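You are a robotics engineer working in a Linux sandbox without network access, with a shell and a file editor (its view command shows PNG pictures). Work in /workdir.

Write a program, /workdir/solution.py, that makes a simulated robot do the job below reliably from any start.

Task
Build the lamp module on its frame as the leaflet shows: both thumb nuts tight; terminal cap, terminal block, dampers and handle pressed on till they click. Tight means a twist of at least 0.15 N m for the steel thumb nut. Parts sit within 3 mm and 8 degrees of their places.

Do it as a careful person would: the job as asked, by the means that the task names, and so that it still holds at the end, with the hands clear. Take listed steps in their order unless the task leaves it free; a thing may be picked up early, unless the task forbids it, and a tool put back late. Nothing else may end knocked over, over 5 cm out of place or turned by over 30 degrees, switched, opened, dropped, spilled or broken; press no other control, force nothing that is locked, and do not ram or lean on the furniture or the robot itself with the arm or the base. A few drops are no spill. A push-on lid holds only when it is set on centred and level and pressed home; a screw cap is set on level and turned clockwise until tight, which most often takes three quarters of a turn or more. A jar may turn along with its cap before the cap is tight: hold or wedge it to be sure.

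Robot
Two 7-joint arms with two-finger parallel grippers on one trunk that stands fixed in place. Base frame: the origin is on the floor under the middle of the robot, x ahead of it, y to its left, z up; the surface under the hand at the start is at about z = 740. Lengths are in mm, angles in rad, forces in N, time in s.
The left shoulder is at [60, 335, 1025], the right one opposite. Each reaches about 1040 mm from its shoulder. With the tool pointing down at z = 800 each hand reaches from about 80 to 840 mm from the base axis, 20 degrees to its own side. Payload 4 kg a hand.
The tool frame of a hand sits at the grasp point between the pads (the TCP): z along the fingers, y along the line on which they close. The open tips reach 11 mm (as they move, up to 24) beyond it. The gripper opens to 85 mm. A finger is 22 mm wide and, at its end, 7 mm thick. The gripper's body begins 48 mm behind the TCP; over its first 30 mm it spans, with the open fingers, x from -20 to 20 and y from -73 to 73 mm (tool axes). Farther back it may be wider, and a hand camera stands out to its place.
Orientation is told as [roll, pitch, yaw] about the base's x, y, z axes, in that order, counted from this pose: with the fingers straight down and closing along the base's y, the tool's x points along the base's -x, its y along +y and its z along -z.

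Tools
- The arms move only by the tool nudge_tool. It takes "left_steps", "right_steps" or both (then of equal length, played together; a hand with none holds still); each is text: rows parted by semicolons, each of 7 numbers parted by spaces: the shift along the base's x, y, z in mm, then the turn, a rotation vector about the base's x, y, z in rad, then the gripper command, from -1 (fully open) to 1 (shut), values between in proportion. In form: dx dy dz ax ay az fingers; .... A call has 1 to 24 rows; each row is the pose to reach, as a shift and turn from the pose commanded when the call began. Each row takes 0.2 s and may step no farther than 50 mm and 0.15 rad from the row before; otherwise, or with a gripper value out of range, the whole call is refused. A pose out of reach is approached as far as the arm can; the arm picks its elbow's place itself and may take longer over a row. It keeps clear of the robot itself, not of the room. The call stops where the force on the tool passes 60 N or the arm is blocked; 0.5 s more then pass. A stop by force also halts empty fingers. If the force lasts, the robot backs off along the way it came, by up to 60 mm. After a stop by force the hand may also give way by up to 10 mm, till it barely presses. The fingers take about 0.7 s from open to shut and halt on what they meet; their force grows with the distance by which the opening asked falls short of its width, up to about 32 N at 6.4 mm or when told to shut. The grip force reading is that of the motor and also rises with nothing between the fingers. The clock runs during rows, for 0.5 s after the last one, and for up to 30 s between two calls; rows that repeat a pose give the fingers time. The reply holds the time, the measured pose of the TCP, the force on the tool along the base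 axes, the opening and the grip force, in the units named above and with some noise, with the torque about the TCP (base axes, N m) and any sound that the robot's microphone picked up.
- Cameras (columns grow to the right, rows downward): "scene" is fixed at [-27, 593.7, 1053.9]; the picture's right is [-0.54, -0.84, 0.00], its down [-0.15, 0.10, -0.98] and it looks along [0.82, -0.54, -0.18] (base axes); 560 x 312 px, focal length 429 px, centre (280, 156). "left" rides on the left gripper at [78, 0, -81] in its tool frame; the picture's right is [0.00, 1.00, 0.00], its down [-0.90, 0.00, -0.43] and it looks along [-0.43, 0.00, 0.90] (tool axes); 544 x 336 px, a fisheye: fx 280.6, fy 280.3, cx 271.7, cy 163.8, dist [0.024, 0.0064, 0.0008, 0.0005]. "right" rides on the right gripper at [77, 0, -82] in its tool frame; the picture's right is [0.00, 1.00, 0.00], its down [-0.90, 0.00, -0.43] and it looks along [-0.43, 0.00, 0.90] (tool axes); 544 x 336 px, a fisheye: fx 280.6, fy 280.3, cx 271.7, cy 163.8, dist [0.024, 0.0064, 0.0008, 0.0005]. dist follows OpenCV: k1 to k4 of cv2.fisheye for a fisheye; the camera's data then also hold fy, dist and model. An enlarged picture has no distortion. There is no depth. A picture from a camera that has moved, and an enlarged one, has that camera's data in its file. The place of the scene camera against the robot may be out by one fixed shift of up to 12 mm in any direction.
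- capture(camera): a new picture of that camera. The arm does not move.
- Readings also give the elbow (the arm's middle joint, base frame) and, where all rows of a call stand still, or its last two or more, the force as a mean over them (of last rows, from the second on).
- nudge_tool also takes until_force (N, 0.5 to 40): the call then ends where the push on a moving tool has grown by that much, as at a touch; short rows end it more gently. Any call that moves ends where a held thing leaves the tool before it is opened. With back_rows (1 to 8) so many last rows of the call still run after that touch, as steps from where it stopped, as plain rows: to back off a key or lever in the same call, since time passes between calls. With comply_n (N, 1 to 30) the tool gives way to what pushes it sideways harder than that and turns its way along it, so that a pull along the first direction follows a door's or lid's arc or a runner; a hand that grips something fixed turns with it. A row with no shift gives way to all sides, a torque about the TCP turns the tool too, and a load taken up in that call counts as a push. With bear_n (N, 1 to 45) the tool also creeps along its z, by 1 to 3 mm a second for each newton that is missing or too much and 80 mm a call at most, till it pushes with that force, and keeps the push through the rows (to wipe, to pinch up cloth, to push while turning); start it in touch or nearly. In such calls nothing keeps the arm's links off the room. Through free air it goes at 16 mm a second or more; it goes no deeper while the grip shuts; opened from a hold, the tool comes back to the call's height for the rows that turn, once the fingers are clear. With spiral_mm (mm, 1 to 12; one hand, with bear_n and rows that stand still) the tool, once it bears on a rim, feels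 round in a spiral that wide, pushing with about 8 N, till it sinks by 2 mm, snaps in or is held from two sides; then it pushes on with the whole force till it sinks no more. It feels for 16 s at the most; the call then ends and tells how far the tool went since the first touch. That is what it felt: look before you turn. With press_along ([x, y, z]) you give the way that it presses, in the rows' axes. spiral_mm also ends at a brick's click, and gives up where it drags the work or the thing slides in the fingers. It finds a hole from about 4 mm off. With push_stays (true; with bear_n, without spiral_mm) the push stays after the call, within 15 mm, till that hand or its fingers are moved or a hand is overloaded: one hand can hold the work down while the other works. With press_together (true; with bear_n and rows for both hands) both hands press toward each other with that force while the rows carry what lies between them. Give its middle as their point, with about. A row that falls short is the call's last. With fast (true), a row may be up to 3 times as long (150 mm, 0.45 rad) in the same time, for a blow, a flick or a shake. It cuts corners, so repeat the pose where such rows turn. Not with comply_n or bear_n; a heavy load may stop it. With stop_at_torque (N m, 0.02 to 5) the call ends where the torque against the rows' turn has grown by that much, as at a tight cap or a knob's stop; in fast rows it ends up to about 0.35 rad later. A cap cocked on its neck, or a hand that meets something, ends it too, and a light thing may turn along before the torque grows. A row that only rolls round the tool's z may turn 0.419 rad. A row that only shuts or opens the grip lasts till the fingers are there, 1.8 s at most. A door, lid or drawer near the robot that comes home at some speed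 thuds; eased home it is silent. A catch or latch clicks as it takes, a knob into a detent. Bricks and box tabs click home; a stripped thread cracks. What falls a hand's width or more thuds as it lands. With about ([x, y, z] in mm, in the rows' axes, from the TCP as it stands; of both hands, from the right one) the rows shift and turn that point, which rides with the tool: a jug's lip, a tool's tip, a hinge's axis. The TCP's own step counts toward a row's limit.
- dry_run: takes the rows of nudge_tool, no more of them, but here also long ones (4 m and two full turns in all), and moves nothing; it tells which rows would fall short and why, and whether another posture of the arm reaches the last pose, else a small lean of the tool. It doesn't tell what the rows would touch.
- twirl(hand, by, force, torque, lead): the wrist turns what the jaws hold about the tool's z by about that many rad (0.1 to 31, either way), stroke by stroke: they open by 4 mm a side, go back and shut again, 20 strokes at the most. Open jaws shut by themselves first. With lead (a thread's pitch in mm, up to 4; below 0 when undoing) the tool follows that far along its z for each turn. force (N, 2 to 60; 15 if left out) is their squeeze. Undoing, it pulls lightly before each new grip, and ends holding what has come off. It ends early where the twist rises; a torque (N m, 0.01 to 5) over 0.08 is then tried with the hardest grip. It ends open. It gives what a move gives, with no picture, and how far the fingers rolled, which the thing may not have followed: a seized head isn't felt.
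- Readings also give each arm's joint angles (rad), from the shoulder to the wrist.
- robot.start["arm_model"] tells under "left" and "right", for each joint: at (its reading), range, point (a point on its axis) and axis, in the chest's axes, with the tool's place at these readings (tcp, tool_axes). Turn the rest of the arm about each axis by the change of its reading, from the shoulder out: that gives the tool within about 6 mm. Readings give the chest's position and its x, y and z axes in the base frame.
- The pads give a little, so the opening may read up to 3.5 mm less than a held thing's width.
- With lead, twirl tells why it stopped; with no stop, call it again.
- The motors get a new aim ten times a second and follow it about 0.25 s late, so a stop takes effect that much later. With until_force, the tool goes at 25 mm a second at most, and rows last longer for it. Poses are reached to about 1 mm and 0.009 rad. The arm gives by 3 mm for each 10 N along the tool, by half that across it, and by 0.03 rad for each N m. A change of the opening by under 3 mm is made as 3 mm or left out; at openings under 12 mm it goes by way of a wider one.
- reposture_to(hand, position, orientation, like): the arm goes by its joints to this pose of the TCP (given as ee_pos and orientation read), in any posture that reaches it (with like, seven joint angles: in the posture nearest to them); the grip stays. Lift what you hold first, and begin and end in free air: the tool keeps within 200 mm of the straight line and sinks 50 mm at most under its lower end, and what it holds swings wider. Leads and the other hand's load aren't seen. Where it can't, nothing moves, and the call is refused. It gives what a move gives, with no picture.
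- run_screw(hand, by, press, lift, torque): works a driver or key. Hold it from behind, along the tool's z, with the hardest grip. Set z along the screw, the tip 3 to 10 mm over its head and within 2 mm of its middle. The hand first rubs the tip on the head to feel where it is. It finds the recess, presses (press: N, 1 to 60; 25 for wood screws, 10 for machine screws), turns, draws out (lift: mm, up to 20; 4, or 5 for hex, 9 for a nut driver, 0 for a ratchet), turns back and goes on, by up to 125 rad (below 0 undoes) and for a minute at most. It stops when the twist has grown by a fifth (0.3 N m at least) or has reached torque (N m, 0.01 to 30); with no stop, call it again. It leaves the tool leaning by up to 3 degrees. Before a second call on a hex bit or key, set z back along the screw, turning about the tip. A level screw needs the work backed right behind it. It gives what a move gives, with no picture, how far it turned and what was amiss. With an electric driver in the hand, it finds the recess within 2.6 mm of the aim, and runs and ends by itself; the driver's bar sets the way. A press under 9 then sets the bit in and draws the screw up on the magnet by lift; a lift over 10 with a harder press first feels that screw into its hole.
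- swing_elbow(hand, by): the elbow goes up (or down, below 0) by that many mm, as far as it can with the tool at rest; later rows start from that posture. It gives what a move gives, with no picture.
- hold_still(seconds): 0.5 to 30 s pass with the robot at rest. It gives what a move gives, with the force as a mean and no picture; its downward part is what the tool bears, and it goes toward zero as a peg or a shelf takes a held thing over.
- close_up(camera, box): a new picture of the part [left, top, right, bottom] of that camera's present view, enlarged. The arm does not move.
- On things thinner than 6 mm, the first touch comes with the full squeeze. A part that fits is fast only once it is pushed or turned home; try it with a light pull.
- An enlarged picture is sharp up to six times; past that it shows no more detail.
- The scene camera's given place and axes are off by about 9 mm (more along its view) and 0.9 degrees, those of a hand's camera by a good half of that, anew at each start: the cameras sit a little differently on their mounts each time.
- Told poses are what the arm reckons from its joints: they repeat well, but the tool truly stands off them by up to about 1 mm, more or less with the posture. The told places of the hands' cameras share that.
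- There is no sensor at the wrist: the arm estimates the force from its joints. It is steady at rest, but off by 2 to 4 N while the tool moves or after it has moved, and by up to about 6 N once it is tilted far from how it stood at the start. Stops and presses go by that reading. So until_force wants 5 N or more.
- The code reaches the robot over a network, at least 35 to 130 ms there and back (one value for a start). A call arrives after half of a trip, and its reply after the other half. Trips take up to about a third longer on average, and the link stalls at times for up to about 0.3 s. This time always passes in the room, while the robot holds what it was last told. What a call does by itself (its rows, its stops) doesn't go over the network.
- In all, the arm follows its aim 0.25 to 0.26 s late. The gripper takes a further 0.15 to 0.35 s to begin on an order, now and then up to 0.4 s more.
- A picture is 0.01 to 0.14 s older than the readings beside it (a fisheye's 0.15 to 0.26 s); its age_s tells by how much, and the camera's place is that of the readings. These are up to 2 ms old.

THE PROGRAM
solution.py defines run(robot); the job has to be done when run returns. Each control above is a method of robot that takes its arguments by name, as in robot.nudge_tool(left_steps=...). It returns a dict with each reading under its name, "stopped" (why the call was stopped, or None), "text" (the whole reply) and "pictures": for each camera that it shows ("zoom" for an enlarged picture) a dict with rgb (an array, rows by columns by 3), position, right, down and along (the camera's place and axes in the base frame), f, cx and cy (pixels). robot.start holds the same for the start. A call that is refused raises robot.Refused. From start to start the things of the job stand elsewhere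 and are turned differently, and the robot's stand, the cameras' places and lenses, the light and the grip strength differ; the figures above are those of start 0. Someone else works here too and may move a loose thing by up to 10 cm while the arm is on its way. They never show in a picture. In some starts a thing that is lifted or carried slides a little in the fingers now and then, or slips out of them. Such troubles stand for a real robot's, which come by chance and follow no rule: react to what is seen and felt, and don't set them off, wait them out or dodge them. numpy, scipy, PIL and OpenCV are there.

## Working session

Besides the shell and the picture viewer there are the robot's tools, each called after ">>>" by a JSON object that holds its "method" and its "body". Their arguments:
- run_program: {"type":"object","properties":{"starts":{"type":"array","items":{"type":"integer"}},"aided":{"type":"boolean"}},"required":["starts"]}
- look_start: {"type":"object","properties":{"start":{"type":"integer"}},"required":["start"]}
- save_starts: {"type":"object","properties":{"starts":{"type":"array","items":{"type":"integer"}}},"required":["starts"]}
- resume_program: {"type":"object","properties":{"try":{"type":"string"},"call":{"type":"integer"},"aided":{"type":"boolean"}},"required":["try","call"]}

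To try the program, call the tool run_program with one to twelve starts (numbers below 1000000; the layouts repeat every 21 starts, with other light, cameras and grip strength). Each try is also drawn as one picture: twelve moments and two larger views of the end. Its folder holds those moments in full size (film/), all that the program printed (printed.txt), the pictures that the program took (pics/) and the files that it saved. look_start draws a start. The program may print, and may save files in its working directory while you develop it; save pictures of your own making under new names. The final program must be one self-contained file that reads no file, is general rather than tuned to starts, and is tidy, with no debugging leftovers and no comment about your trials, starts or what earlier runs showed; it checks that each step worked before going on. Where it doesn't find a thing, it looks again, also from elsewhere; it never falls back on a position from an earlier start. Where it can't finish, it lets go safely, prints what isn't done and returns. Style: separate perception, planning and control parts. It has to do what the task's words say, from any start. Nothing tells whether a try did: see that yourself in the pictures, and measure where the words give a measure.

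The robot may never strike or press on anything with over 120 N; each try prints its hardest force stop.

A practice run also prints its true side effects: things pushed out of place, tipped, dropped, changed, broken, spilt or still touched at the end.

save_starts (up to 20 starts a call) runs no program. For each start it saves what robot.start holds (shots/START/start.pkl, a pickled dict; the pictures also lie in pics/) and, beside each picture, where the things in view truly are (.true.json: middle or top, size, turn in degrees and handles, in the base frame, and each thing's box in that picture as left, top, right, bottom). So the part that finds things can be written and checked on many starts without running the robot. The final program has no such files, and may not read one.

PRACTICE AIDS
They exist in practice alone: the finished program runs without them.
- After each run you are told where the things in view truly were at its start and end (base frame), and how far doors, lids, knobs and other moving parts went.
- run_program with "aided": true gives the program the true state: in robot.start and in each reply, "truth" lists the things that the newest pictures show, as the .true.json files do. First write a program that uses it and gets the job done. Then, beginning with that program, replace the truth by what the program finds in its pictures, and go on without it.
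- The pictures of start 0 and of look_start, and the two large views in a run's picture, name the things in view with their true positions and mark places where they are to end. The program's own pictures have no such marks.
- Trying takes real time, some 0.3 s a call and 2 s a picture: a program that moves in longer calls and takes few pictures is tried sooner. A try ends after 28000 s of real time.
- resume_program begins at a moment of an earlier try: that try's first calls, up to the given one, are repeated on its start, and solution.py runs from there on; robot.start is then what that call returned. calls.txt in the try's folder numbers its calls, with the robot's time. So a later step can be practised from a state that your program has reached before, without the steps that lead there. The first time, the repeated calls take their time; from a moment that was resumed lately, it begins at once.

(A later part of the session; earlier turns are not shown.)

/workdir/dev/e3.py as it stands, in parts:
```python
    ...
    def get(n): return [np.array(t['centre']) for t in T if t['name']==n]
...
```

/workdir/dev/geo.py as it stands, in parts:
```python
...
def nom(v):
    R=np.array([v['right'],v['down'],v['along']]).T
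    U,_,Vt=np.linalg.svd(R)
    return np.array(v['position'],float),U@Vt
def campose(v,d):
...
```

View /tmp/m.png

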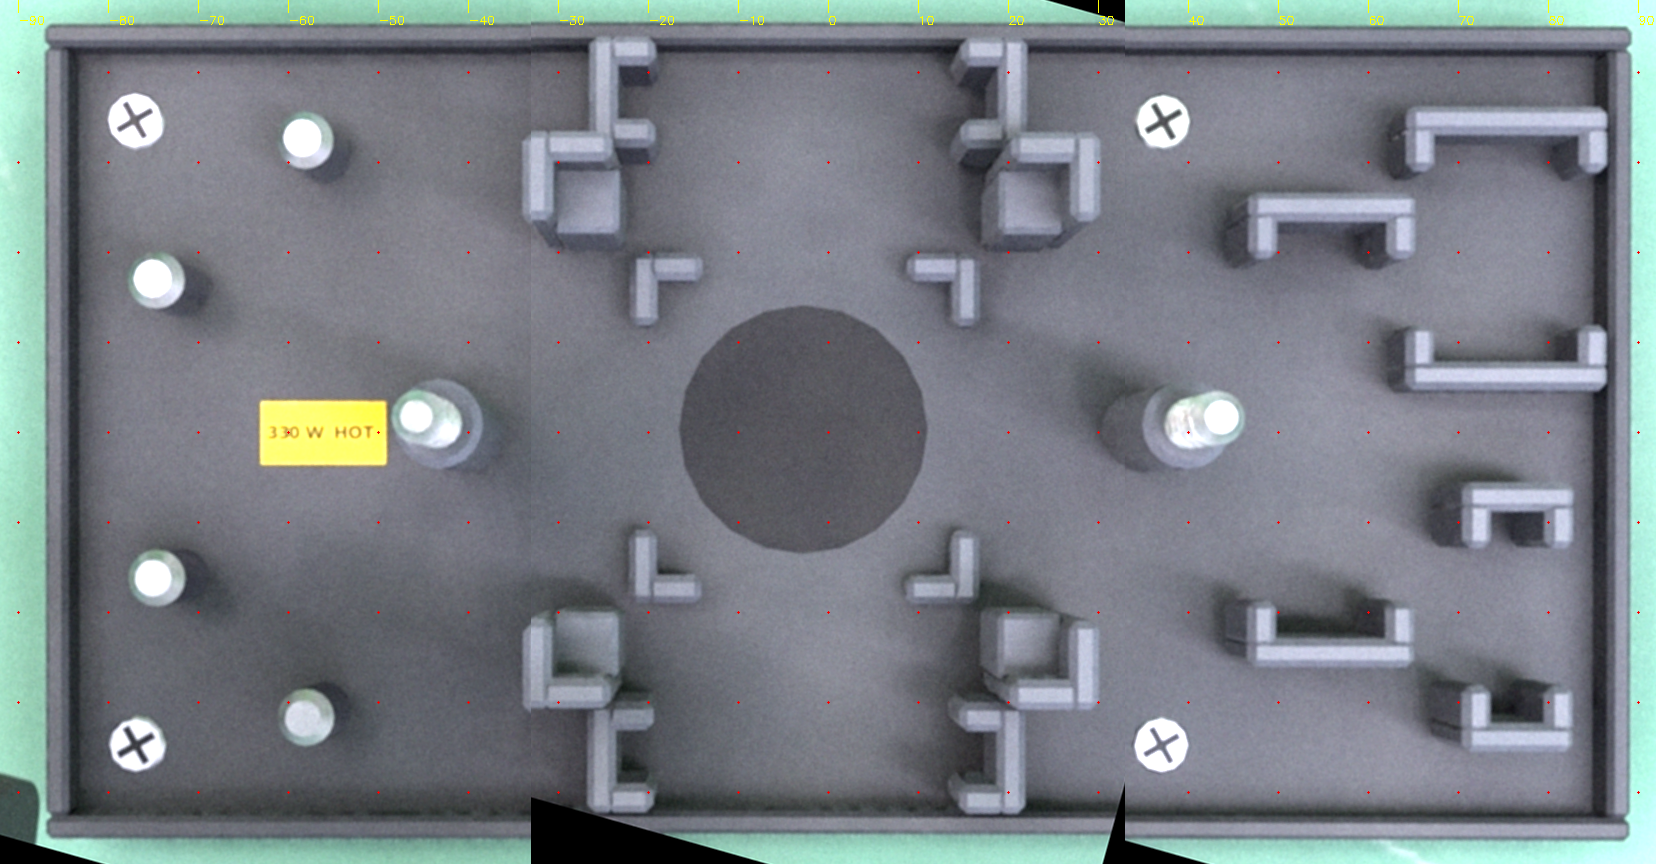

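```bash
mkdir -p /workdir/src && cd /workdir && cat > src/a_base.py <<'E'
"""Builds the lamp module on its frame, in the order of the leaflet.

Lengths are in mm, angles in rad, forces in N.  A pose is a 4 x 4 matrix; `a_b` is the pose of b in a's axes.
"""
import itertools
import time

import cv2
import numpy as np
from scipy.spatial import ConvexHull
from scipy.spatial.transform import Rotation

# ======================================================================================================
# Geometry
# ======================================================================================================

UP = np.array([0.0, 0.0, 1.0])


def pose(shift=(0, 0, 0), turn=(0, 0, 0)):
    """Pose from a shift and a rotation vector."""
    m = np.eye(4)
    m[:3, :3] = cv2.Rodrigues(np.array(turn, float))[0]
    m[:3, 3] = shift
    return m


def upright(x, y, z, yaw=0.0):
    return pose((x, y, z), (0, 0, yaw))


def inverse(m):
    out = np.eye(4)
    out[:3, :3] = m[:3, :3].T
    out[:3, 3] = -m[:3, :3].T @ m[:3, 3]
    return out


def apply(m, points):
    return np.asarray(points, float) @ m[:3, :3].T + m[:3, 3]


def turn_of(m):
    return Rotation.from_matrix(m[:3, :3]).as_rotvec()


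def yaw_of(m):
    return float(np.arctan2(m[1, 0] - m[0, 1], m[0, 0] + m[1, 1]))


def tilt_of(m):
    return float(np.arccos(np.clip(m[2, 2], -1, 1)))


def wrap(angle, period=2 * np.pi):
    return (angle + period / 2) % period - period / 2


def norm(v):
    return float(np.linalg.norm(v))


def box(x0, x1, y0, y1, z0, z1, bevel=0.0):
    """Corner points of a box whose edges are bevelled."""
    low, high = np.minimum([x0, y0, z0], [x1, y1, z1]), np.maximum([x0, y0, z0], [x1, y1, z1])
    signs = np.array(list(itertools.product((-1, 1), repeat=3)), float)
    middle, half = (low + high) / 2, (high - low) / 2
    if not bevel:
        return middle + signs * half
    return np.vstack([middle + signs * (half - bevel * (1 - axis)) for axis in np.eye(3)])


def circle(x, y, z, radius, n=32):
    a = np.arange(n) * 2 * np.pi / n
    return np.column_stack([x + radius * np.cos(a), y + radius * np.sin(a), np.full(n, z)])


def lathe(x, y, profile, n=32):
    """Points of an upright round body; profile lists (radius, height)."""
    return np.vstack([circle(x, y, z, r, n) for r, z in profile])


def rectangle(x0, x1, y0, y1, z):
    return np.array([[x0, y0, z], [x1, y0, z], [x1, y1, z], [x0, y1, z]], float)


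class Shape:
    """A rigid thing: convex solids that show edges, flat marks on it, and solids that only hide things."""

    def __init__(self, solids=(), marks=(), hidden=(), creases=True):
        self.points = np.vstack([*solids, *marks, *hidden])
        self.planes, self.balls = [], []
        edges, first = [], 0
        for number, points in enumerate(solids):
            edges += self._solid_edges(self._add_solid(points), first, number, creases)
            first += len(points)
        for points in marks:
            facing = np.cross(points[1] - points[0], points[2] - points[1])
            facing /= norm(facing)
            edges += [(first + i, first + (i + 1) % len(points), -1, True, facing, facing) for i in range(len(points))]
            first += len(points)
        for points in hidden:
            self._add_solid(points)
        self.start, self.end, self.owner, self.crease, self.side_a, self.side_b = map(np.array, zip(*edges))

    def _add_solid(self, points):
        hull = ConvexHull(points)
        self.planes.append(np.unique(hull.equations.round(6), axis=0))
        middle = (points.min(0) + points.max(0)) / 2
        self.balls.append((middle, np.linalg.norm(points - middle, axis=1).max()))
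        return hull

    @staticmethod
    def _solid_edges(hull, first, number, creases):
        edges = []
        for face, (corners, neighbours) in enumerate(zip(hull.simplices, hull.neighbors)):
            for k, other in enumerate(neighbours):
                a, b = hull.equations[face, :3], hull.equations[other, :3]
                if other > face and a @ b < 0.99999:
                    i, j = np.delete(corners, k)
                    edges.append((first + i, first + j, number, creases and a @ b < 0.85, a, b))
        return edges

    def hides(self, eye, points, owners=None, margin=0.0):
        """Which points lie behind or inside this shape as seen from eye (all in the shape's axes)."""
        hidden = np.zeros(len(points), bool)
        rays = eye - points
        rays /= np.linalg.norm(rays, axis=1, keepdims=True)
        for number, (planes, (middle, radius)) in enumerate(zip(self.planes, self.balls)):
            near = ~hidden & (np.linalg.norm(np.cross(middle - points, rays), axis=1) < radius + margin)
            if owners is not None:
                near &= owners != number
            if not near.any():
                continue
            height = points[near] @ planes[:, :3].T + planes[:, 3] - margin
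            rate = rays[near] @ planes[:, :3].T
            crossing = -height / np.where(np.abs(rate) < 1e-9, 1e-9, rate)
            enter = np.where(rate <= -1e-9, crossing, -np.inf).max(1)
            leave = np.where(rate > -1e-9, crossing, np.inf).min(1)
            hidden[near] = leave > np.maximum(enter, 0.15 + 3 * margin)
        return hidden

    def edge_samples(self, eye, spacing):
        """Samples on the edges that eye can see: (edge numbers, fractions along them)."""
        a, b = self.points[self.start], self.points[self.end]
        sight = eye - a
        sight /= np.linalg.norm(sight, axis=1, keepdims=True)
        front_a, front_b = (sight * self.side_a).sum(1), (sight * self.side_b).sum(1)
        shown = (front_a * front_b < 0) | (self.crease & (np.minimum(front_a, front_b) > 0.12))
        reach = np.cumsum(np.linalg.norm(b - a, axis=1) * shown)
        along = np.arange(spacing / 2, reach[-1], spacing)
        edges = np.searchsorted(reach, along)
        fractions = 1 - (reach[edges] - along) / np.linalg.norm(b - a, axis=1)[edges]
        seen = ~self.hides(eye, self.at(edges, fractions), self.owner[edges])
        return edges[seen], fractions[seen]

    def at(self, edges, fractions):
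        a, b = self.points[self.start[edges]], self.points[self.end[edges]]
        return a + (b - a) * fractions[:, None]
E
cat > src/c_view.py <<'E'


# ======================================================================================================
# Perception: pictures and edge fitting
# ======================================================================================================

class View:
    """One picture of a hand camera.  `told` is the camera's pose as reported, `camera` the corrected one."""

    def __init__(self, picture, mount_error=np.eye(4)):
        self.rgb = np.ascontiguousarray(picture["rgb"][:, :, :3])
        self.focal = np.array([picture["f"], picture.get("fy", picture["f"])], float)
        self.centre = np.array([picture["cx"], picture["cy"]], float) - 0.5
        self.distortion = np.array(picture["dist"], float) if picture.get("model") == "fisheye" else None
        self.told = np.eye(4)
        axes = np.column_stack([picture["right"], picture["down"], picture["along"]])
        self.told[:3, :3] = Rotation.from_matrix(axes).as_matrix()
        self.told[:3, 3] = picture["position"]
        self.camera = self.told @ mount_error
        self.tone = cv2.GaussianBlur(np.sqrt(self.rgb.astype(np.float32) + 8), (0, 0), 0.8)

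    def pixels(self, points):
        """Picture places of points given in the camera's axes."""
        if self.distortion is None:
            return points[:, :2] / np.maximum(points[:, 2:], 1e-3) * self.focal + self.centre
        return fisheye_pixels(points, self.focal, self.centre, self.distortion)

    def project(self, points):
        return self.pixels(apply(inverse(self.camera), np.atleast_2d(points)))

    def contains(self, pixels, border=2):
        return ((pixels > border) & (pixels < np.array(self.rgb.shape[1::-1]) - 1 - border)).all(-1)


def fisheye_pixels(points, focal, centre, distortion):
    off_axis = np.maximum(np.hypot(points[:, 0], points[:, 1]), 1e-9)
    angle = np.arctan2(off_axis, points[:, 2])
    bent = angle * np.polyval([*distortion[::-1], 1.0], angle ** 2)
    return points[:, :2] * (bent / off_axis)[:, None] * focal + centre


def sample(image, pixels):
    pixels = pixels.astype(np.float32)
    return cv2.remap(image, pixels[..., 0], pixels[..., 1], cv2.INTER_LINEAR, borderMode=cv2.BORDER_REPLICATE)


class Trace:
    """The edges of a shape laid over one view, with the picture's edge strength across each of them."""

    STEP = 0.5

    def __init__(self, view, shape, camera_shape, screens, reach_mm, spacing_px=6):
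        scale = view.focal[0] / norm(apply(camera_shape, shape.points.mean(0)))
        self.view, self.shape, self.scale = view, shape, scale
        edges, fractions = shape.edge_samples(inverse(camera_shape)[:3, 3], spacing_px / scale)
        points = apply(camera_shape, shape.at(edges, fractions))
        keep = view.contains(view.pixels(points), 4) & (points[:, 2] > 20)
        for screen, camera_screen in screens:
            screen_camera = inverse(camera_screen)
            keep[keep] = ~screen.hides(screen_camera[:3, 3], apply(screen_camera, points[keep]), margin=0.4)
        self.edges, self.fractions = edges[keep], fractions[keep]
        self.points = shape.at(self.edges, self.fractions)
        self.pixels = view.pixels(points[keep])
        ahead = view.pixels(apply(camera_shape, shape.at(self.edges, self.fractions + 0.01))) - self.pixels
        tangents = ahead / np.maximum(np.linalg.norm(ahead, axis=1, keepdims=True), 1e-12)
        self.normals = tangents[:, ::-1] * [1, -1]
        count = int(np.ceil(max(reach_mm * scale, 5) / self.STEP))
        self.offsets = np.arange(-count, count + 1) * self.STEP
        self.strength = self._strength(tangents, count) if len(self.edges) else np.zeros((0, 2 * count + 1))

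    def _strength(self, tangents, count):
        across = np.arange(-count - 2, count + 3) * self.STEP
        lines = self.pixels[:, None] + self.normals[:, None] * across[:, None]
        tone = sum(sample(self.view.tone, lines + k * tangents[:, None]) for k in (-2.4, -1.2, 0, 1.2, 2.4)) / 5
        slope = (tone[:, 4:] - tone[:, :-4]) / (4 * self.STEP)
        grey = slope.mean(2)
        slope = np.sqrt(grey ** 2 + 4 * slope.var(2))
        peak = cv2.dilate(slope, np.ones((1, 7), np.uint8))
        return (slope / np.maximum(peak, 1e-6)) ** 6 * peak ** 2 / (peak ** 2 + 0.15 ** 2)

    def shift(self, camera_shape, points=None):
        """How far each sample moves across its edge when the shape takes another pose."""
        moved = self.view.pixels(apply(camera_shape, self.points if points is None else points))
        return ((moved - self.pixels) * self.normals).sum(1)

    def pull(self, shift, width):
        """Where the picture draws each sample to, and how firmly (0 to 1)."""
        weight = self.strength * np.exp(-0.5 * ((self.offsets - shift[:, None]) / width) ** 2)
        total = weight.sum(1) + 1e-9
        return weight @ self.offsets / total, total / (total + 0.8)

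    def support(self, shift, width=1.2):
        """Each sample's edge strength (0 to 1) at its place."""
        return (self.strength * np.exp(-0.5 * ((self.offsets - shift[:, None]) / width) ** 2)).max(1, initial=0)


def fit_edges(scene, spread, reach_mm, guess=None):
    """Finds the values that lay model edges best onto picture edges.

    scene(values) lists (view, shape, camera_shape, screens); the values are expected within `spread` of zero.
    Returns the values and, for each entry of the scene, the share of its edges that the picture bears out.
    """
    spread = np.array(spread, float)
    values = np.zeros(len(spread)) if guess is None else np.array(guess, float)
    while True:
        traces = [Trace(*entry, reach_mm) for entry in scene(values)]
        nudged = [scene(values + 1e-3 * step) for step in np.diag(spread)]
        slopes = [np.column_stack([trace.shift(entries[k][2]) for entries in nudged]) / 1e-3
                  for k, trace in enumerate(traces)]
        change = np.zeros(len(spread))
        for share in (0.5, 0.5, 0.4, 0.4, 0.3, 0.3, 0.2, 0.2, 0.15, 0.15):
            normal, gradient = np.eye(len(spread)), -values / spread
            for trace, slope in zip(traces, slopes):
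                width = max(share * reach_mm * trace.scale, 1.2)
                goal, firmness = trace.pull(slope @ change, width)
                weighted = slope.T * firmness / (4 * width ** 2)
                normal, gradient = normal + weighted @ slope, gradient + weighted @ goal
            change = np.linalg.solve(normal, gradient)
        values = values + change * spread
        if reach_mm <= 0.6:
            return values, [float(t.support(s @ change).sum() / max(len(s), 12)) for t, s in zip(traces, slopes)]
        reach_mm = max(reach_mm / 2, 0.6)
E
cat > dev/dims.py <<'E'
"""offline: fit named dimensions of a shape + per-view camera corrections"""
import glob,pickle,sys
exec(open('/workdir/src/a_base.py').read()); exec(open('/workdir/src/c_view.py').read())
def load(f): return pickle.load(open(f,'rb'))
def draw(view,shape,cs,screens=(),k=1,crop=False):
    t=Trace(view,shape,cs,screens,0.6,3)
    im=cv2.resize(view.rgb,None,fx=k,fy=k,interpolation=cv2.INTER_CUBIC)
    s=t.support(np.zeros(len(t.pixels)))
    for p,q in zip(t.pixels,s):
        x,y=((p+.5)*k-.5).round().astype(int); im[y,x]=(255,0,0) if q<.4 else (255,255,0)
    if crop and len(s):
        a=np.maximum((t.pixels.min(0)*k-20).astype(int),0);b=(t.pixels.max(0)*k+20).astype(int); im=im[a[1]:b[1],a[0]:b[0]]
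    return im
def montage(ims,cols,out='/tmp/m.png'):
    h=max(i.shape[0] for i in ims);w=max(i.shape[1] for i in ims)
    M=np.zeros((-(-len(ims)//cols)*h,cols*w,3),np.uint8)
    for k,i in enumerate(ims): M[k//cols*h:k//cols*h+i.shape[0],k%cols*w:k%cols*w+i.shape[1]]=i
    cv2.imwrite(out,M[:,:,::-1])
def fit_dims(make,dims,views,place,vsig=(.3,.3,.3,.001,.001,.001),psig=(2,2,.3,.03),reaches=(3,2,1.2,.8,.6,.6),mount=None,V0=None,screens=None):
    """dims: name->(value,sigma). place: x,y,z,yaw. mount: optional sigma of a common mount error"""
    names=list(dims); d0=np.array([dims[n][0] for n in names],float)
    msig=np.full(6,1e-6) if mount is None else mount
    sig=np.r_[[dims[n][1] for n in names],psig,msig,np.tile(vsig,len(views))]; n=len(names)
    x=np.zeros(len(sig))
    if V0 is not None: x[n+10:]=V0.ravel()
    def cs(x,k):
        e=x[n+10+6*k:n+16+6*k]
        return inverse(views[k].camera@pose(x[n+4:n+7],x[n+7:n+10])@pose(e[:3],e[3:]))@upright(*(np.array(place)+x[n:n+4]))
    def pts(x):
        kw=make(**dict(zip(names,d0+x[:n]))); return np.vstack([*kw.get('solids',()),*kw.get('marks',()),*kw.get('hidden',())])
    for reach in reaches:
        sh=Shape(**make(**dict(zip(names,d0+x[:n]))))
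        tr=[Trace(v,sh,cs(x,k),screens(k,cs(x,k)) if screens else (),reach,4) for k,v in enumerate(views)]
        J=[np.zeros((len(t.edges),len(x))) for t in tr]
        for i in range(len(x)):
            y=x.copy();y[i]+=1e-3*sig[i]
            P=pts(y) if i<n else sh.points
            for k,t in enumerate(tr):
                if i>=n+10 and (i-n-10)//6!=k: continue
                a,b=P[sh.start[t.edges]],P[sh.end[t.edges]]
                J[k][:,i]=t.shift(cs(y,k),a+(b-a)*t.fractions[:,None])/1e-3
        c=np.zeros(len(x))
        for share in (.5,.5,.4,.4,.3,.3,.2,.2,.15,.15):
            N=np.eye(len(x));g=-x/sig
            for t,j in zip(tr,J):
                w=max(share*reach*t.scale,1.2); goal,f=t.pull(j@c,w); W=j.T*f/(w*w); N+=W@j; g+=W@goal
            c=np.linalg.solve(N,g)
        x+=c*sig
    sd=np.sqrt(np.diag(np.linalg.inv(N)))*sig
    print(' '.join('%s=%.2f(%.2f)'%(m,d0[i]+x[i],sd[i]) for i,m in enumerate(names)))
    print('place',(np.array(place)+x[n:n+4]).round(3),'mount',x[n+4:n+10].round(4),'support',[round(float(t.support(j@c).mean()),2) if len(j) else 0 for t,j in zip(tr,J)])
    return Shape(**make(**dict(zip(names,d0+x[:n])))),[cs(x,k) for k in range(len(views))],x[n+10:].reshape(-1,6),dict(zip(names,d0+x[:n]))
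E
cat > dev/dframe.py <<'E'
exec(open('/workdir/dev/dims.py').read())
D,x=load('/tmp/ba1.pkl')
names=[n for n in sorted(D)]
views=[View(load(n),pose(D[n][:3],D[n][3:])) for n in names]
def make(L,W,hb,hr,tr,bv,s0,s1,sy,sr,lx0,lx1,ly,c,dr,sx,hp,rp,hs,rs,px,py,qx,qy,hq,rq,hq1,hs1):
    S=[box(-L,L,-W,W,0,hb,bv)]+[box(-L,L,s*W,s*(W-tr),hb,hr,bv) for s in(-1,1)]+[box(s*L,s*(L-tr),-W+tr,W-tr,hb,hr,bv) for s in(-1,1)]
    for s in(-1,1):
        S+=[lathe(c+s*sx,0,[(rp,hb),(rp,hp)]),lathe(c+s*sx,0,[(rs,hp),(rs,hs1),(rs*.6,hs)])]
        S+=[lathe(a,s*b,[(rq,hb),(rq,hq1),(rq*.66,hq)]) for a,b in((px,py),(qx,qy))]
    M=[circle(a,s*sy,hb+.2,sr) for a in(s0,s1) for s in(-1,1)]+[rectangle(lx0,lx1,-ly,ly,hb+.1),circle(c,0,hb+.1,dr)]
    return dict(solids=S,marks=M)
dims=dict(L=(87.5,.01),W=(45,1),hb=(7,1),hr=(10,1),tr=(2.5,1),bv=(.6,.3),s0=(-78,1),s1=(36.2,1),sy=(34.8,1),sr=(3,.3),lx0=(-64,1),lx1=(-50,1),ly=(3.5,.5),c=(-3.8,1),dr=(13.7,1),sx=(38,1),hp=(25,2),rp=(4.5,1),hs=(38,1),rs=(2.8,.5),px=(-72,2),py=(15.8,1),qx=(-56.5,2),qy=(31,1),hq=(16,2),rq=(3,.5),hq1=(14.5,2),hs1=(36.5,1))
u=np.array([np.cos(x[6]),np.sin(x[6])])
sh,cs,V,dd=fit_dims(make,dims,views,[x[4]+u[0],x[5]+u[1],740,x[6]],mount=[2,2,2,.005,.005,.005],reaches=(2,2,1.2,1.2,.8,.6,.6),vsig=(.5,.5,.5,.002,.002,.002))
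pickle.dump((names,cs),open('/tmp/fcs.pkl','wb'))
montage([draw(views[k],sh,cs[k]) for k in (3,4,5,9,10,11)],3)
E
time python3 dev/dframe.py
```

```text
L=87.50(0.01) W=44.95(0.01) hb=4.47(0.02) hr=7.89(0.02) tr=2.50(0.00) bv=0.00(0.00) s0=-78.58(0.02) s1=36.56(0.02) sy=35.04(0.01) sr=2.94(0.01) lx0=-64.69(0.03) lx1=-50.47(0.03) ly=3.57(0.01) c=-3.52(0.01) dr=13.93(0.01) sx=38.00(0.01) hp=23.67(0.03) rp=4.44(0.00) hs=36.58(0.04) rs=2.51(0.01) px=-73.51(0.02) py=15.98(0.01) qx=-57.50(0.02) qy=30.98(0.01) hq=14.59(0.04) rq=2.97(0.01) hq1=10.52(0.08) hs1=35.01(0.06)
place [657.8    26.198 740.542  -1.299] mount [ 5.567e-01 -6.190e-01 -1.370e-02 -2.000e-04 -3.600e-03  7.200e-03] support [0.71, 0.68, 0.74, 0.8, 0.78, 0.8, 0.78, 0.78, 0.78, 0.79, 0.76, 0.69, 0.83, 0.78, 0.87, 0.77, 0.7, 0.76, 0.8, 0.76, 0.81, 0.73, 0.68, 0.71, 0.81, 0.71, 0.77, 0.8, 0.78, 0.82]
real	0m10.517s
user	0m15.823s
sys	0m0.468s
```

View /tmp/m.png

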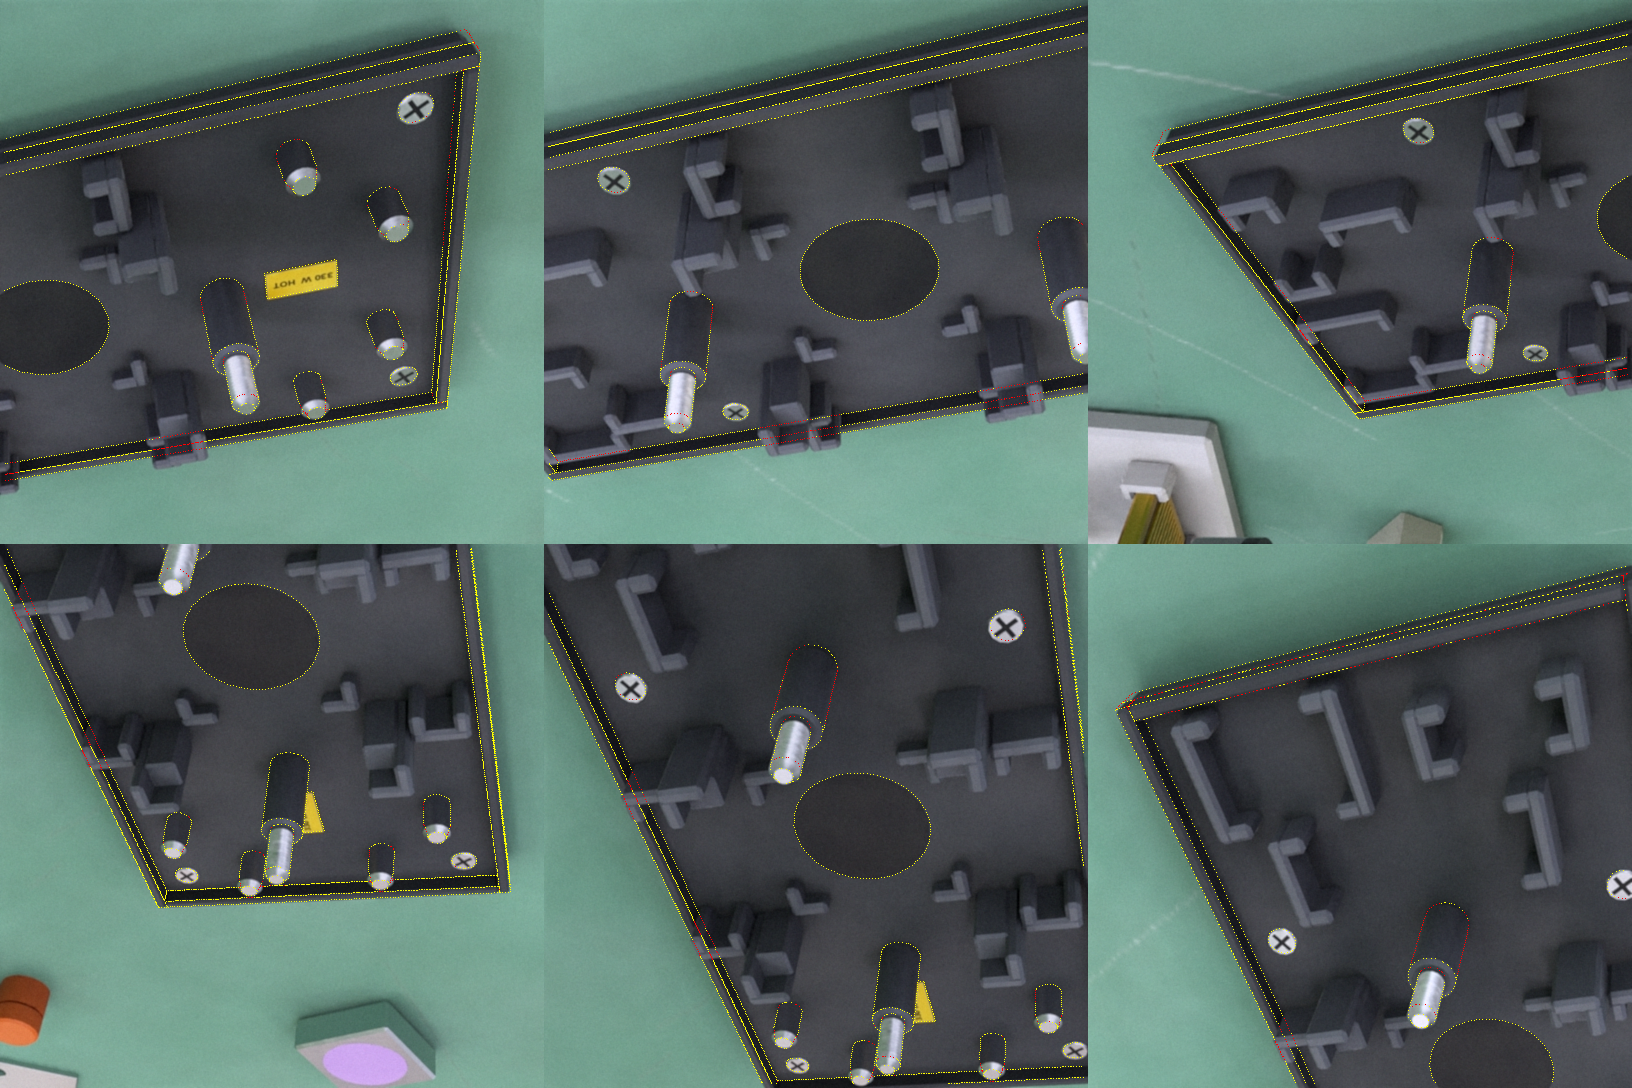

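```bash
cd /workdir && cat > dev/dframe2.py <<'E'
exec(open('/workdir/dev/dims.py').read())
names,cs=load('/tmp/fcs.pkl')
views=[View(load(n)) for n in names]
for v,c in zip(views,cs): v.camera=inverse(c@upright(-3.5,0,-1.45))
def slot(cx,cy,a,b,t,arm,h,bv,alongx):
    S=[]
    for s in(-1,1):
        B=[(s*a,s*(a+t),-b-t,b+t)]+[(s*(a-arm),s*a,q*b,q*(b+t)) for q in(-1,1)]
        for u0,u1,v0,v1 in B:
            S.append(box(cx+u0,cx+u1,cy+v0,cy+v1,6,h,bv) if alongx else box(cx+v0,cx+v1,cy+u0,cy+u1,6,h,bv))
    return S
def corners(a,t,arm,z0,h,bv):
    S=[]
    for s in(-1,1):
        for q in(-1,1):
            S+=[box(s*a,s*(a+t),q*(a-arm),q*(a+t),z0,h,bv),box(s*(a-arm),s*a,q*a,q*(a+t),z0,h,bv)]
    return S
def make(t,bv,ga,garm,gh,la,larm,lh,ph,p0,sy,sa,sb,sarm,sh,dx,da,db,darm,dh,bx,by,ba,bb,barm,bh,cx,cy,ca,cb,carm,ch):
    S=corners(ga,t,garm,6,gh,bv)+corners(la,t,larm,6,lh,bv)+[box(s*p0,s*la,q*p0,q*la,6,ph,bv) for s in(-1,1) for q in(-1,1)]
    for s in(-1,1): S+=slot(0,s*sy,sa,sb,t,sarm,sh,bv,True)
    S+=slot(dx,0,da,db,t,darm,dh,bv,False)+slot(bx,by,ba,bb,t,barm,bh,bv,False)+slot(cx,cy,ca,cb,t,carm,ch,bv,False)
    return dict(solids=S,hidden=[lathe(s*38,0,[(4.5,6),(4.5,25),(2.5,38)]) for s in(-1,1)])
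dims=dict(t=(3,.3),bv=(.7,.05),ga=(16.4,.5),garm=(5,1),gh=(10,2),la=(26.4,.5),larm=(6,1),lh=(24,2),ph=(17,2),p0=(19,1),sy=(35.5,1),sa=(20.4,.5),sb=(2.7,.5),sarm=(4,1),sh=(18,2),
 dx=(54,2),da=(22.4,.5),db=(5.5,.5),darm=(4,1),dh=(18,2),bx=(74,2),by=(19,2),ba=(12.2,.5),bb=(7.7,.5),barm=(4,1),bh=(16,2),cx=(74,2),cy=(-20,2),ca=(11.3,.5),cb=(2.5,.5),carm=(4,1),ch=(18,2))
sh,cs,V,dd=fit_dims(make,dims,views,[0,0,0,0],psig=[1e-4]*4,vsig=[1e-5]*6,reaches=(3,2,2,1.2,1.2,.8,.6,.6))
montage([draw(views[k],sh,cs[k]) for k in (4,5,11,19,20,23)],3)
E
time python3 dev/dframe2.py
```

```text
t=2.51(0.01) bv=-0.19(0.00) ga=16.50(0.01) garm=4.21(0.01) gh=8.91(0.02) la=26.55(0.00) larm=5.43(0.01) lh=25.00(0.01) ph=19.00(0.02) p0=20.28(0.01) sy=35.48(0.00) sa=20.65(0.01) sb=3.13(0.01) sarm=3.37(0.01) sh=16.01(0.01) dx=55.93(0.01) da=22.58(0.01) db=6.12(0.01) darm=3.49(0.01) dh=14.95(0.02) bx=75.97(0.01) by=19.98(0.01) ba=12.60(0.01) bb=8.14(0.01) barm=3.62(0.02) bh=11.95(0.02) cx=75.96(0.01) cy=-19.97(0.01) ca=11.56(0.01) cb=3.13(0.01) carm=3.47(0.02) ch=14.96(0.02)
place [-0.  0. -0.  0.] mount [ 0.  0.  0. -0.  0.  0.] support [0.52, 0.48, 0.49, 0.53, 0.55, 0.56, 0.52, 0.52, 0.56, 0.55, 0.52, 0.52, 0.54, 0.55, 0.57, 0.55, 0.57, 0.54, 0.58, 0.57, 0.58, 0.52, 0.51, 0.52, 0.57, 0.55, 0.56, 0.53, 0.51, 0.56]
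real	0m15.082s
user	0m22.353s
sys	0m0.460s
```

View /tmp/m.png

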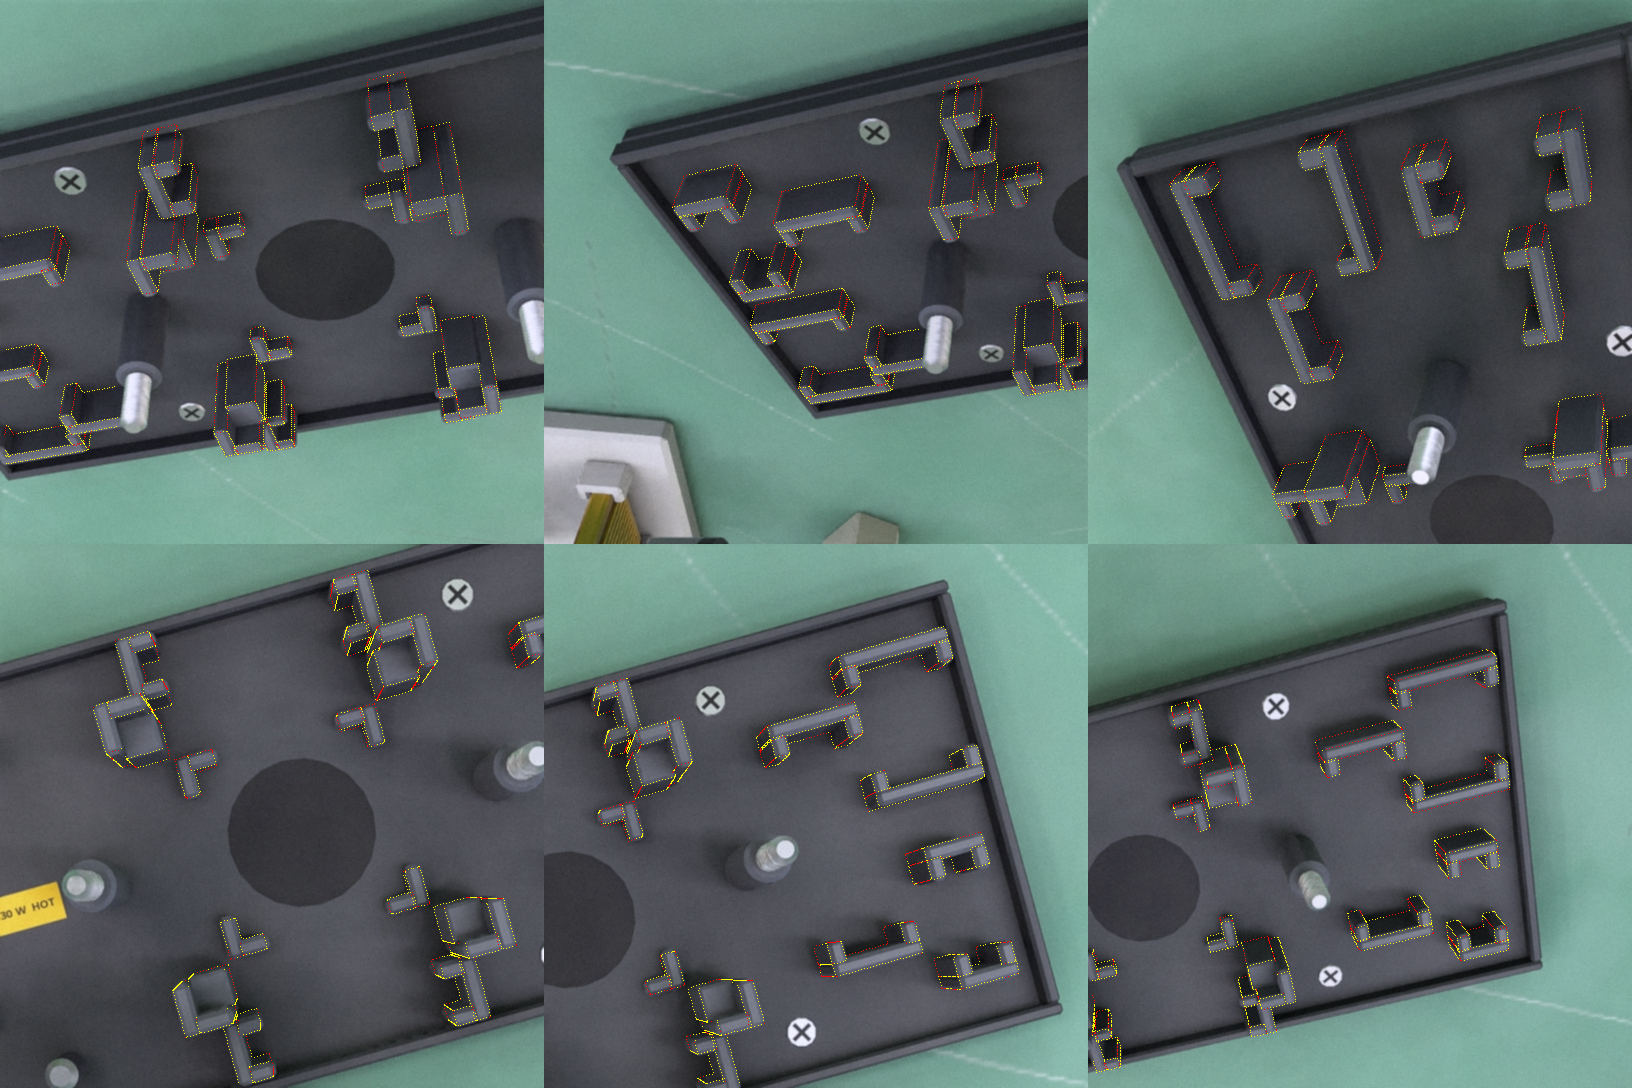

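```bash
cd /workdir
cat > dev/dparts.py <<'E'
exec(open('/workdir/dev/dims.py').read())
D,x=load('/tmp/ba1.pkl')
ML=pose(x[7:10],x[10:13])@pose([.557,-.619,-.014],[-.0002,-.0036,.0072])
def vs(n,M): return [View(load(f),M) for f in sorted(glob.glob(f'runs/005_start18/{n}_?_zoom.pkl'))]
ims=[]
def do(n,make,dims,place,M,reaches=(3,2,2,1.2,.8,.6,.6),show=(0,1),**kw):
    v=vs(n,M); print(n); place=[place[0],place[1],740-.9,np.radians(place[2])]
    sh,cs,V,dd=fit_dims(make,dims,v,place,reaches=reaches,vsig=(.7,.7,.7,.002,.002,.002),psig=(2,2,1,.03),**kw)
    ims.extend(draw(v[k],sh,cs[k],crop=True) for k in show); return V
do('glass',lambda a,h,b,r,t:dict(solids=[box(-a,a,-a,a,0,h,b)],marks=[circle(0,0,h+.1,r),rectangle(-t,t,-t,t,h+.01)],creases=False),dict(a=(16,.01),h=(10,.01),b=(.8,.1),r=(13,1),t=(15.2,.5)),(615,191,-55),ML)
def lamp(a,h,b,r0,r1,r2,r3,rn,z0,z1,rp,z2,z3,rt,bn):
    return dict(solids=[box(-a,a,-a,a,0,h,b),lathe(0,0,[(r0,h),(r1,14),(r2,22),(r3,28),(rn,z0)]),lathe(0,0,[(rn,z0),(rn,z1-bn),(rn-bn,z1)]),lathe(0,0,[(rp,z1),(rp,z2),(rt,z3)])],creases=False)
do('lamp',lamp,dict(a=(26,.01),h=(5.5,1),b=(.8,.1),r0=(21,1),r1=(19.5,2),r2=(16,2),r3=(12,2),rn=(8,1),z0=(33,3),z1=(47,2),rp=(2.3,.5),z2=(54.5,1),z3=(56,.01),rt=(1.3,.5),bn=(.5,.1)),(804,99,-78),ML)
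def plate(a,b,t,R,r,hx,ta,y0,y1,th):
    return dict(solids=[box(-a,a,-b,b,0,t,.3)]+[box(-ta,ta,s*y0,s*y1,0,th,.3) for s in(-1,1)],marks=[circle(0,0,t,R),circle(hx,0,t,r),circle(-hx,0,t,r)],creases=False)
do('plate',plate,dict(a=(46,.01),b=(27,1),t=(2,.5),R=(22.5,1),r=(3.3,.5),hx=(38,.5),ta=(17,1),y0=(27,1),y1=(29,1),th=(14,1)),(746,285,-99),ML)
def nut(rf,hf,rs,z0,R,r,H):
    return dict(solids=[lathe(0,0,[(rf,0),(rf,hf)]),lathe(0,0,[(rs,hf),(rs,z0)]),lathe(0,0,[(R,z0),(R,H)])],marks=[circle(0,0,H,r)])
do('nut',nut,dict(rf=(7.5,1),hf=(2,1),rs=(5.5,1),z0=(18,2),R=(11.2,.5),r=(2.7,.5),H=(30,.01)),(610,275,0),ML)
cyl=lambda r,h,b,b0:dict(solids=[lathe(0,0,[(r-b0,0),(r,b0),(r,h-b),(r-b,h)])],creases=False)
do('cap',cyl,dict(r=(8,.5),h=(16,.01),b=(.8,.3),b0=(.3,.1)),(724,190,0),ML)
# right camera: mount from the block first
def block(a,b,h,bv,ry,r0,r1): return dict(solids=[box(-a,a,-b,b,0,h,bv)],marks=[circle(0,s*ry,h,r) for s in(-1,1) for r in(r0,r1)],creases=False)
def cen(v,m): 
    ys,xs=np.nonzero(m); return np.array([xs.mean(),ys.mean()])
from scipy.optimize import least_squares
ob=[]
for n,P,fn in(('damper',[555,9,748],lambda c:c[...,2]>1.3*c[...,1]),('handle',[631,-240,764],lambda c:c[...,0]>1.8*c[...,1]),('block',[800,-46,764],lambda c:c.max(2)<55)):
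    for v in vs(n,np.eye(4)): ob.append((v,P,cen(v,fn(v.rgb.astype(float))),n!='handle'))
def res(e): return np.concatenate([(v.pixels(apply(inverse(v.told@pose(e[:3],e[3:])),[P]))[0]-u)*(1 if w else .1) for v,P,u,w in ob]+[e/[5,5,5,.003,.003,.003]])
e=least_squares(res,np.zeros(6)).x;print(e);MR=pose(e[:3],e[3:])
do('block',block,dict(a=(7.5,.3),b=(12,.01),h=(24,.5),bv=(.8,.1),ry=(5.5,1),r0=(2.2,.3),r1=(3.3,.3)),(800,-46,-127),MR)
do('damper',cyl,dict(r=(7.5,.5),h=(16,.01),b=(.8,.3),b0=(.3,.1)),(555,9,0),MR)
def handle(r,y,a,b,z0,h,bv): return dict(solids=[lathe(0,s*y,[(r,0),(r,z0+2)]) for s in(-1,1)]+[box(-a,a,-b,b,z0,h,bv)],creases=False)
do('handle',handle,dict(r=(6,.5),y=(16,.01),a=(6,.5),b=(23,.5),z0=(29,1),h=(39,1),bv=(2,.5)),(631,-240,-113),MR)
pickle.dump((ML,MR),open('/tmp/mounts18.pkl','wb'))
montage(ims,4)
E
time python3 dev/dparts.py
```

```text
glass
a=15.99(0.01) h=10.01(0.01) b=1.08(0.03) r=12.75(0.02) t=15.14(0.02)
place [615.394 190.736 739.     -0.95 ] mount [ 0. -0. -0. -0.  0. -0.] support [0.72, 0.86, 0.72, 0.7]
lamp
a=26.00(0.01) h=6.58(0.11) b=0.80(0.06) r0=22.40(0.03) r1=21.24(0.04) r2=16.00(2.00) r3=11.40(0.17) rn=8.97(0.02) z0=30.69(0.12) z1=47.50(0.13) rp=2.32(0.03) z2=54.45(0.17) z3=56.00(0.01) rt=1.10(0.16) bn=0.56(0.08)
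place [804.007  98.35  739.73   -1.36 ] mount [ 0.  0.  0.  0. -0. -0.] support [0.77, 0.75, 0.83, 0.81]
plate
a=46.00(0.01) b=28.43(0.02) t=2.67(0.08) R=23.51(0.02) r=3.14(0.03) hx=37.75(0.04) ta=18.12(0.04) y0=27.53(0.05) y1=28.22(0.04) th=12.31(0.09)
place [747.452 284.41  739.601  -1.721] mount [-0.  0.  0.  0. -0. -0.] support [0.76, 0.86, 0.8, 0.81]
nut
rf=7.50(0.02) hf=2.66(0.05) rs=5.46(0.02) z0=20.25(0.04) R=11.28(0.02) r=2.69(0.01) H=30.00(0.01)
place [ 6.10722e+02  2.74834e+02  7.39203e+02 -4.30000e-02] mount [ 0. -0. -0. -0.  0.  0.] support [0.58, 0.61, 0.56, 0.55]
cap
r=7.95(0.03) h=16.00(0.01) b=0.62(0.11) b0=0.29(0.10)
place [7.24233e+02 1.89907e+02 7.39831e+02 1.00000e-03] mount [ 0. -0. -0.  0. -0. -0.] support [0.97, 0.97, 0.96, 0.96]
[ 3.89623497e+00 -2.88166794e+00 -2.33248462e+01 -1.53520859e-02
 -2.01820256e-03 -2.04058915e-02]
block
a=7.51(0.01) b=12.04(0.01) h=23.91(0.06) bv=0.62(0.03) ry=6.12(0.01) r0=2.21(0.01) r1=3.44(0.01)
place [797.722 -45.413 745.664  -2.206] mount [-0.  0.  0. -0.  0.  0.] support [0.89, 0.83, 0.89, 0.9]
damper
r=7.89(0.03) h=16.00(0.01) b=0.04(0.12) b0=0.21(0.10)
place [5.5407e+02 8.6560e+00 7.3840e+02 2.0000e-02] mount [-0.  0.  0. -0.  0.  0.] support [0.9, 0.91, 0.92, 0.92]
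handle
r=6.03(0.01) y=16.03(0.01) a=6.03(0.02) b=23.24(0.04) z0=27.31(0.10) h=38.67(0.09) bv=2.49(0.05)
place [ 629.669 -239.787  746.464   -1.959] mount [-0.  0.  0. -0.  0.  0.] support [0.87, 0.84, 0.88, 0.88]
real	0m2.701s
user	0m3.396s
sys	0m0.111s
```

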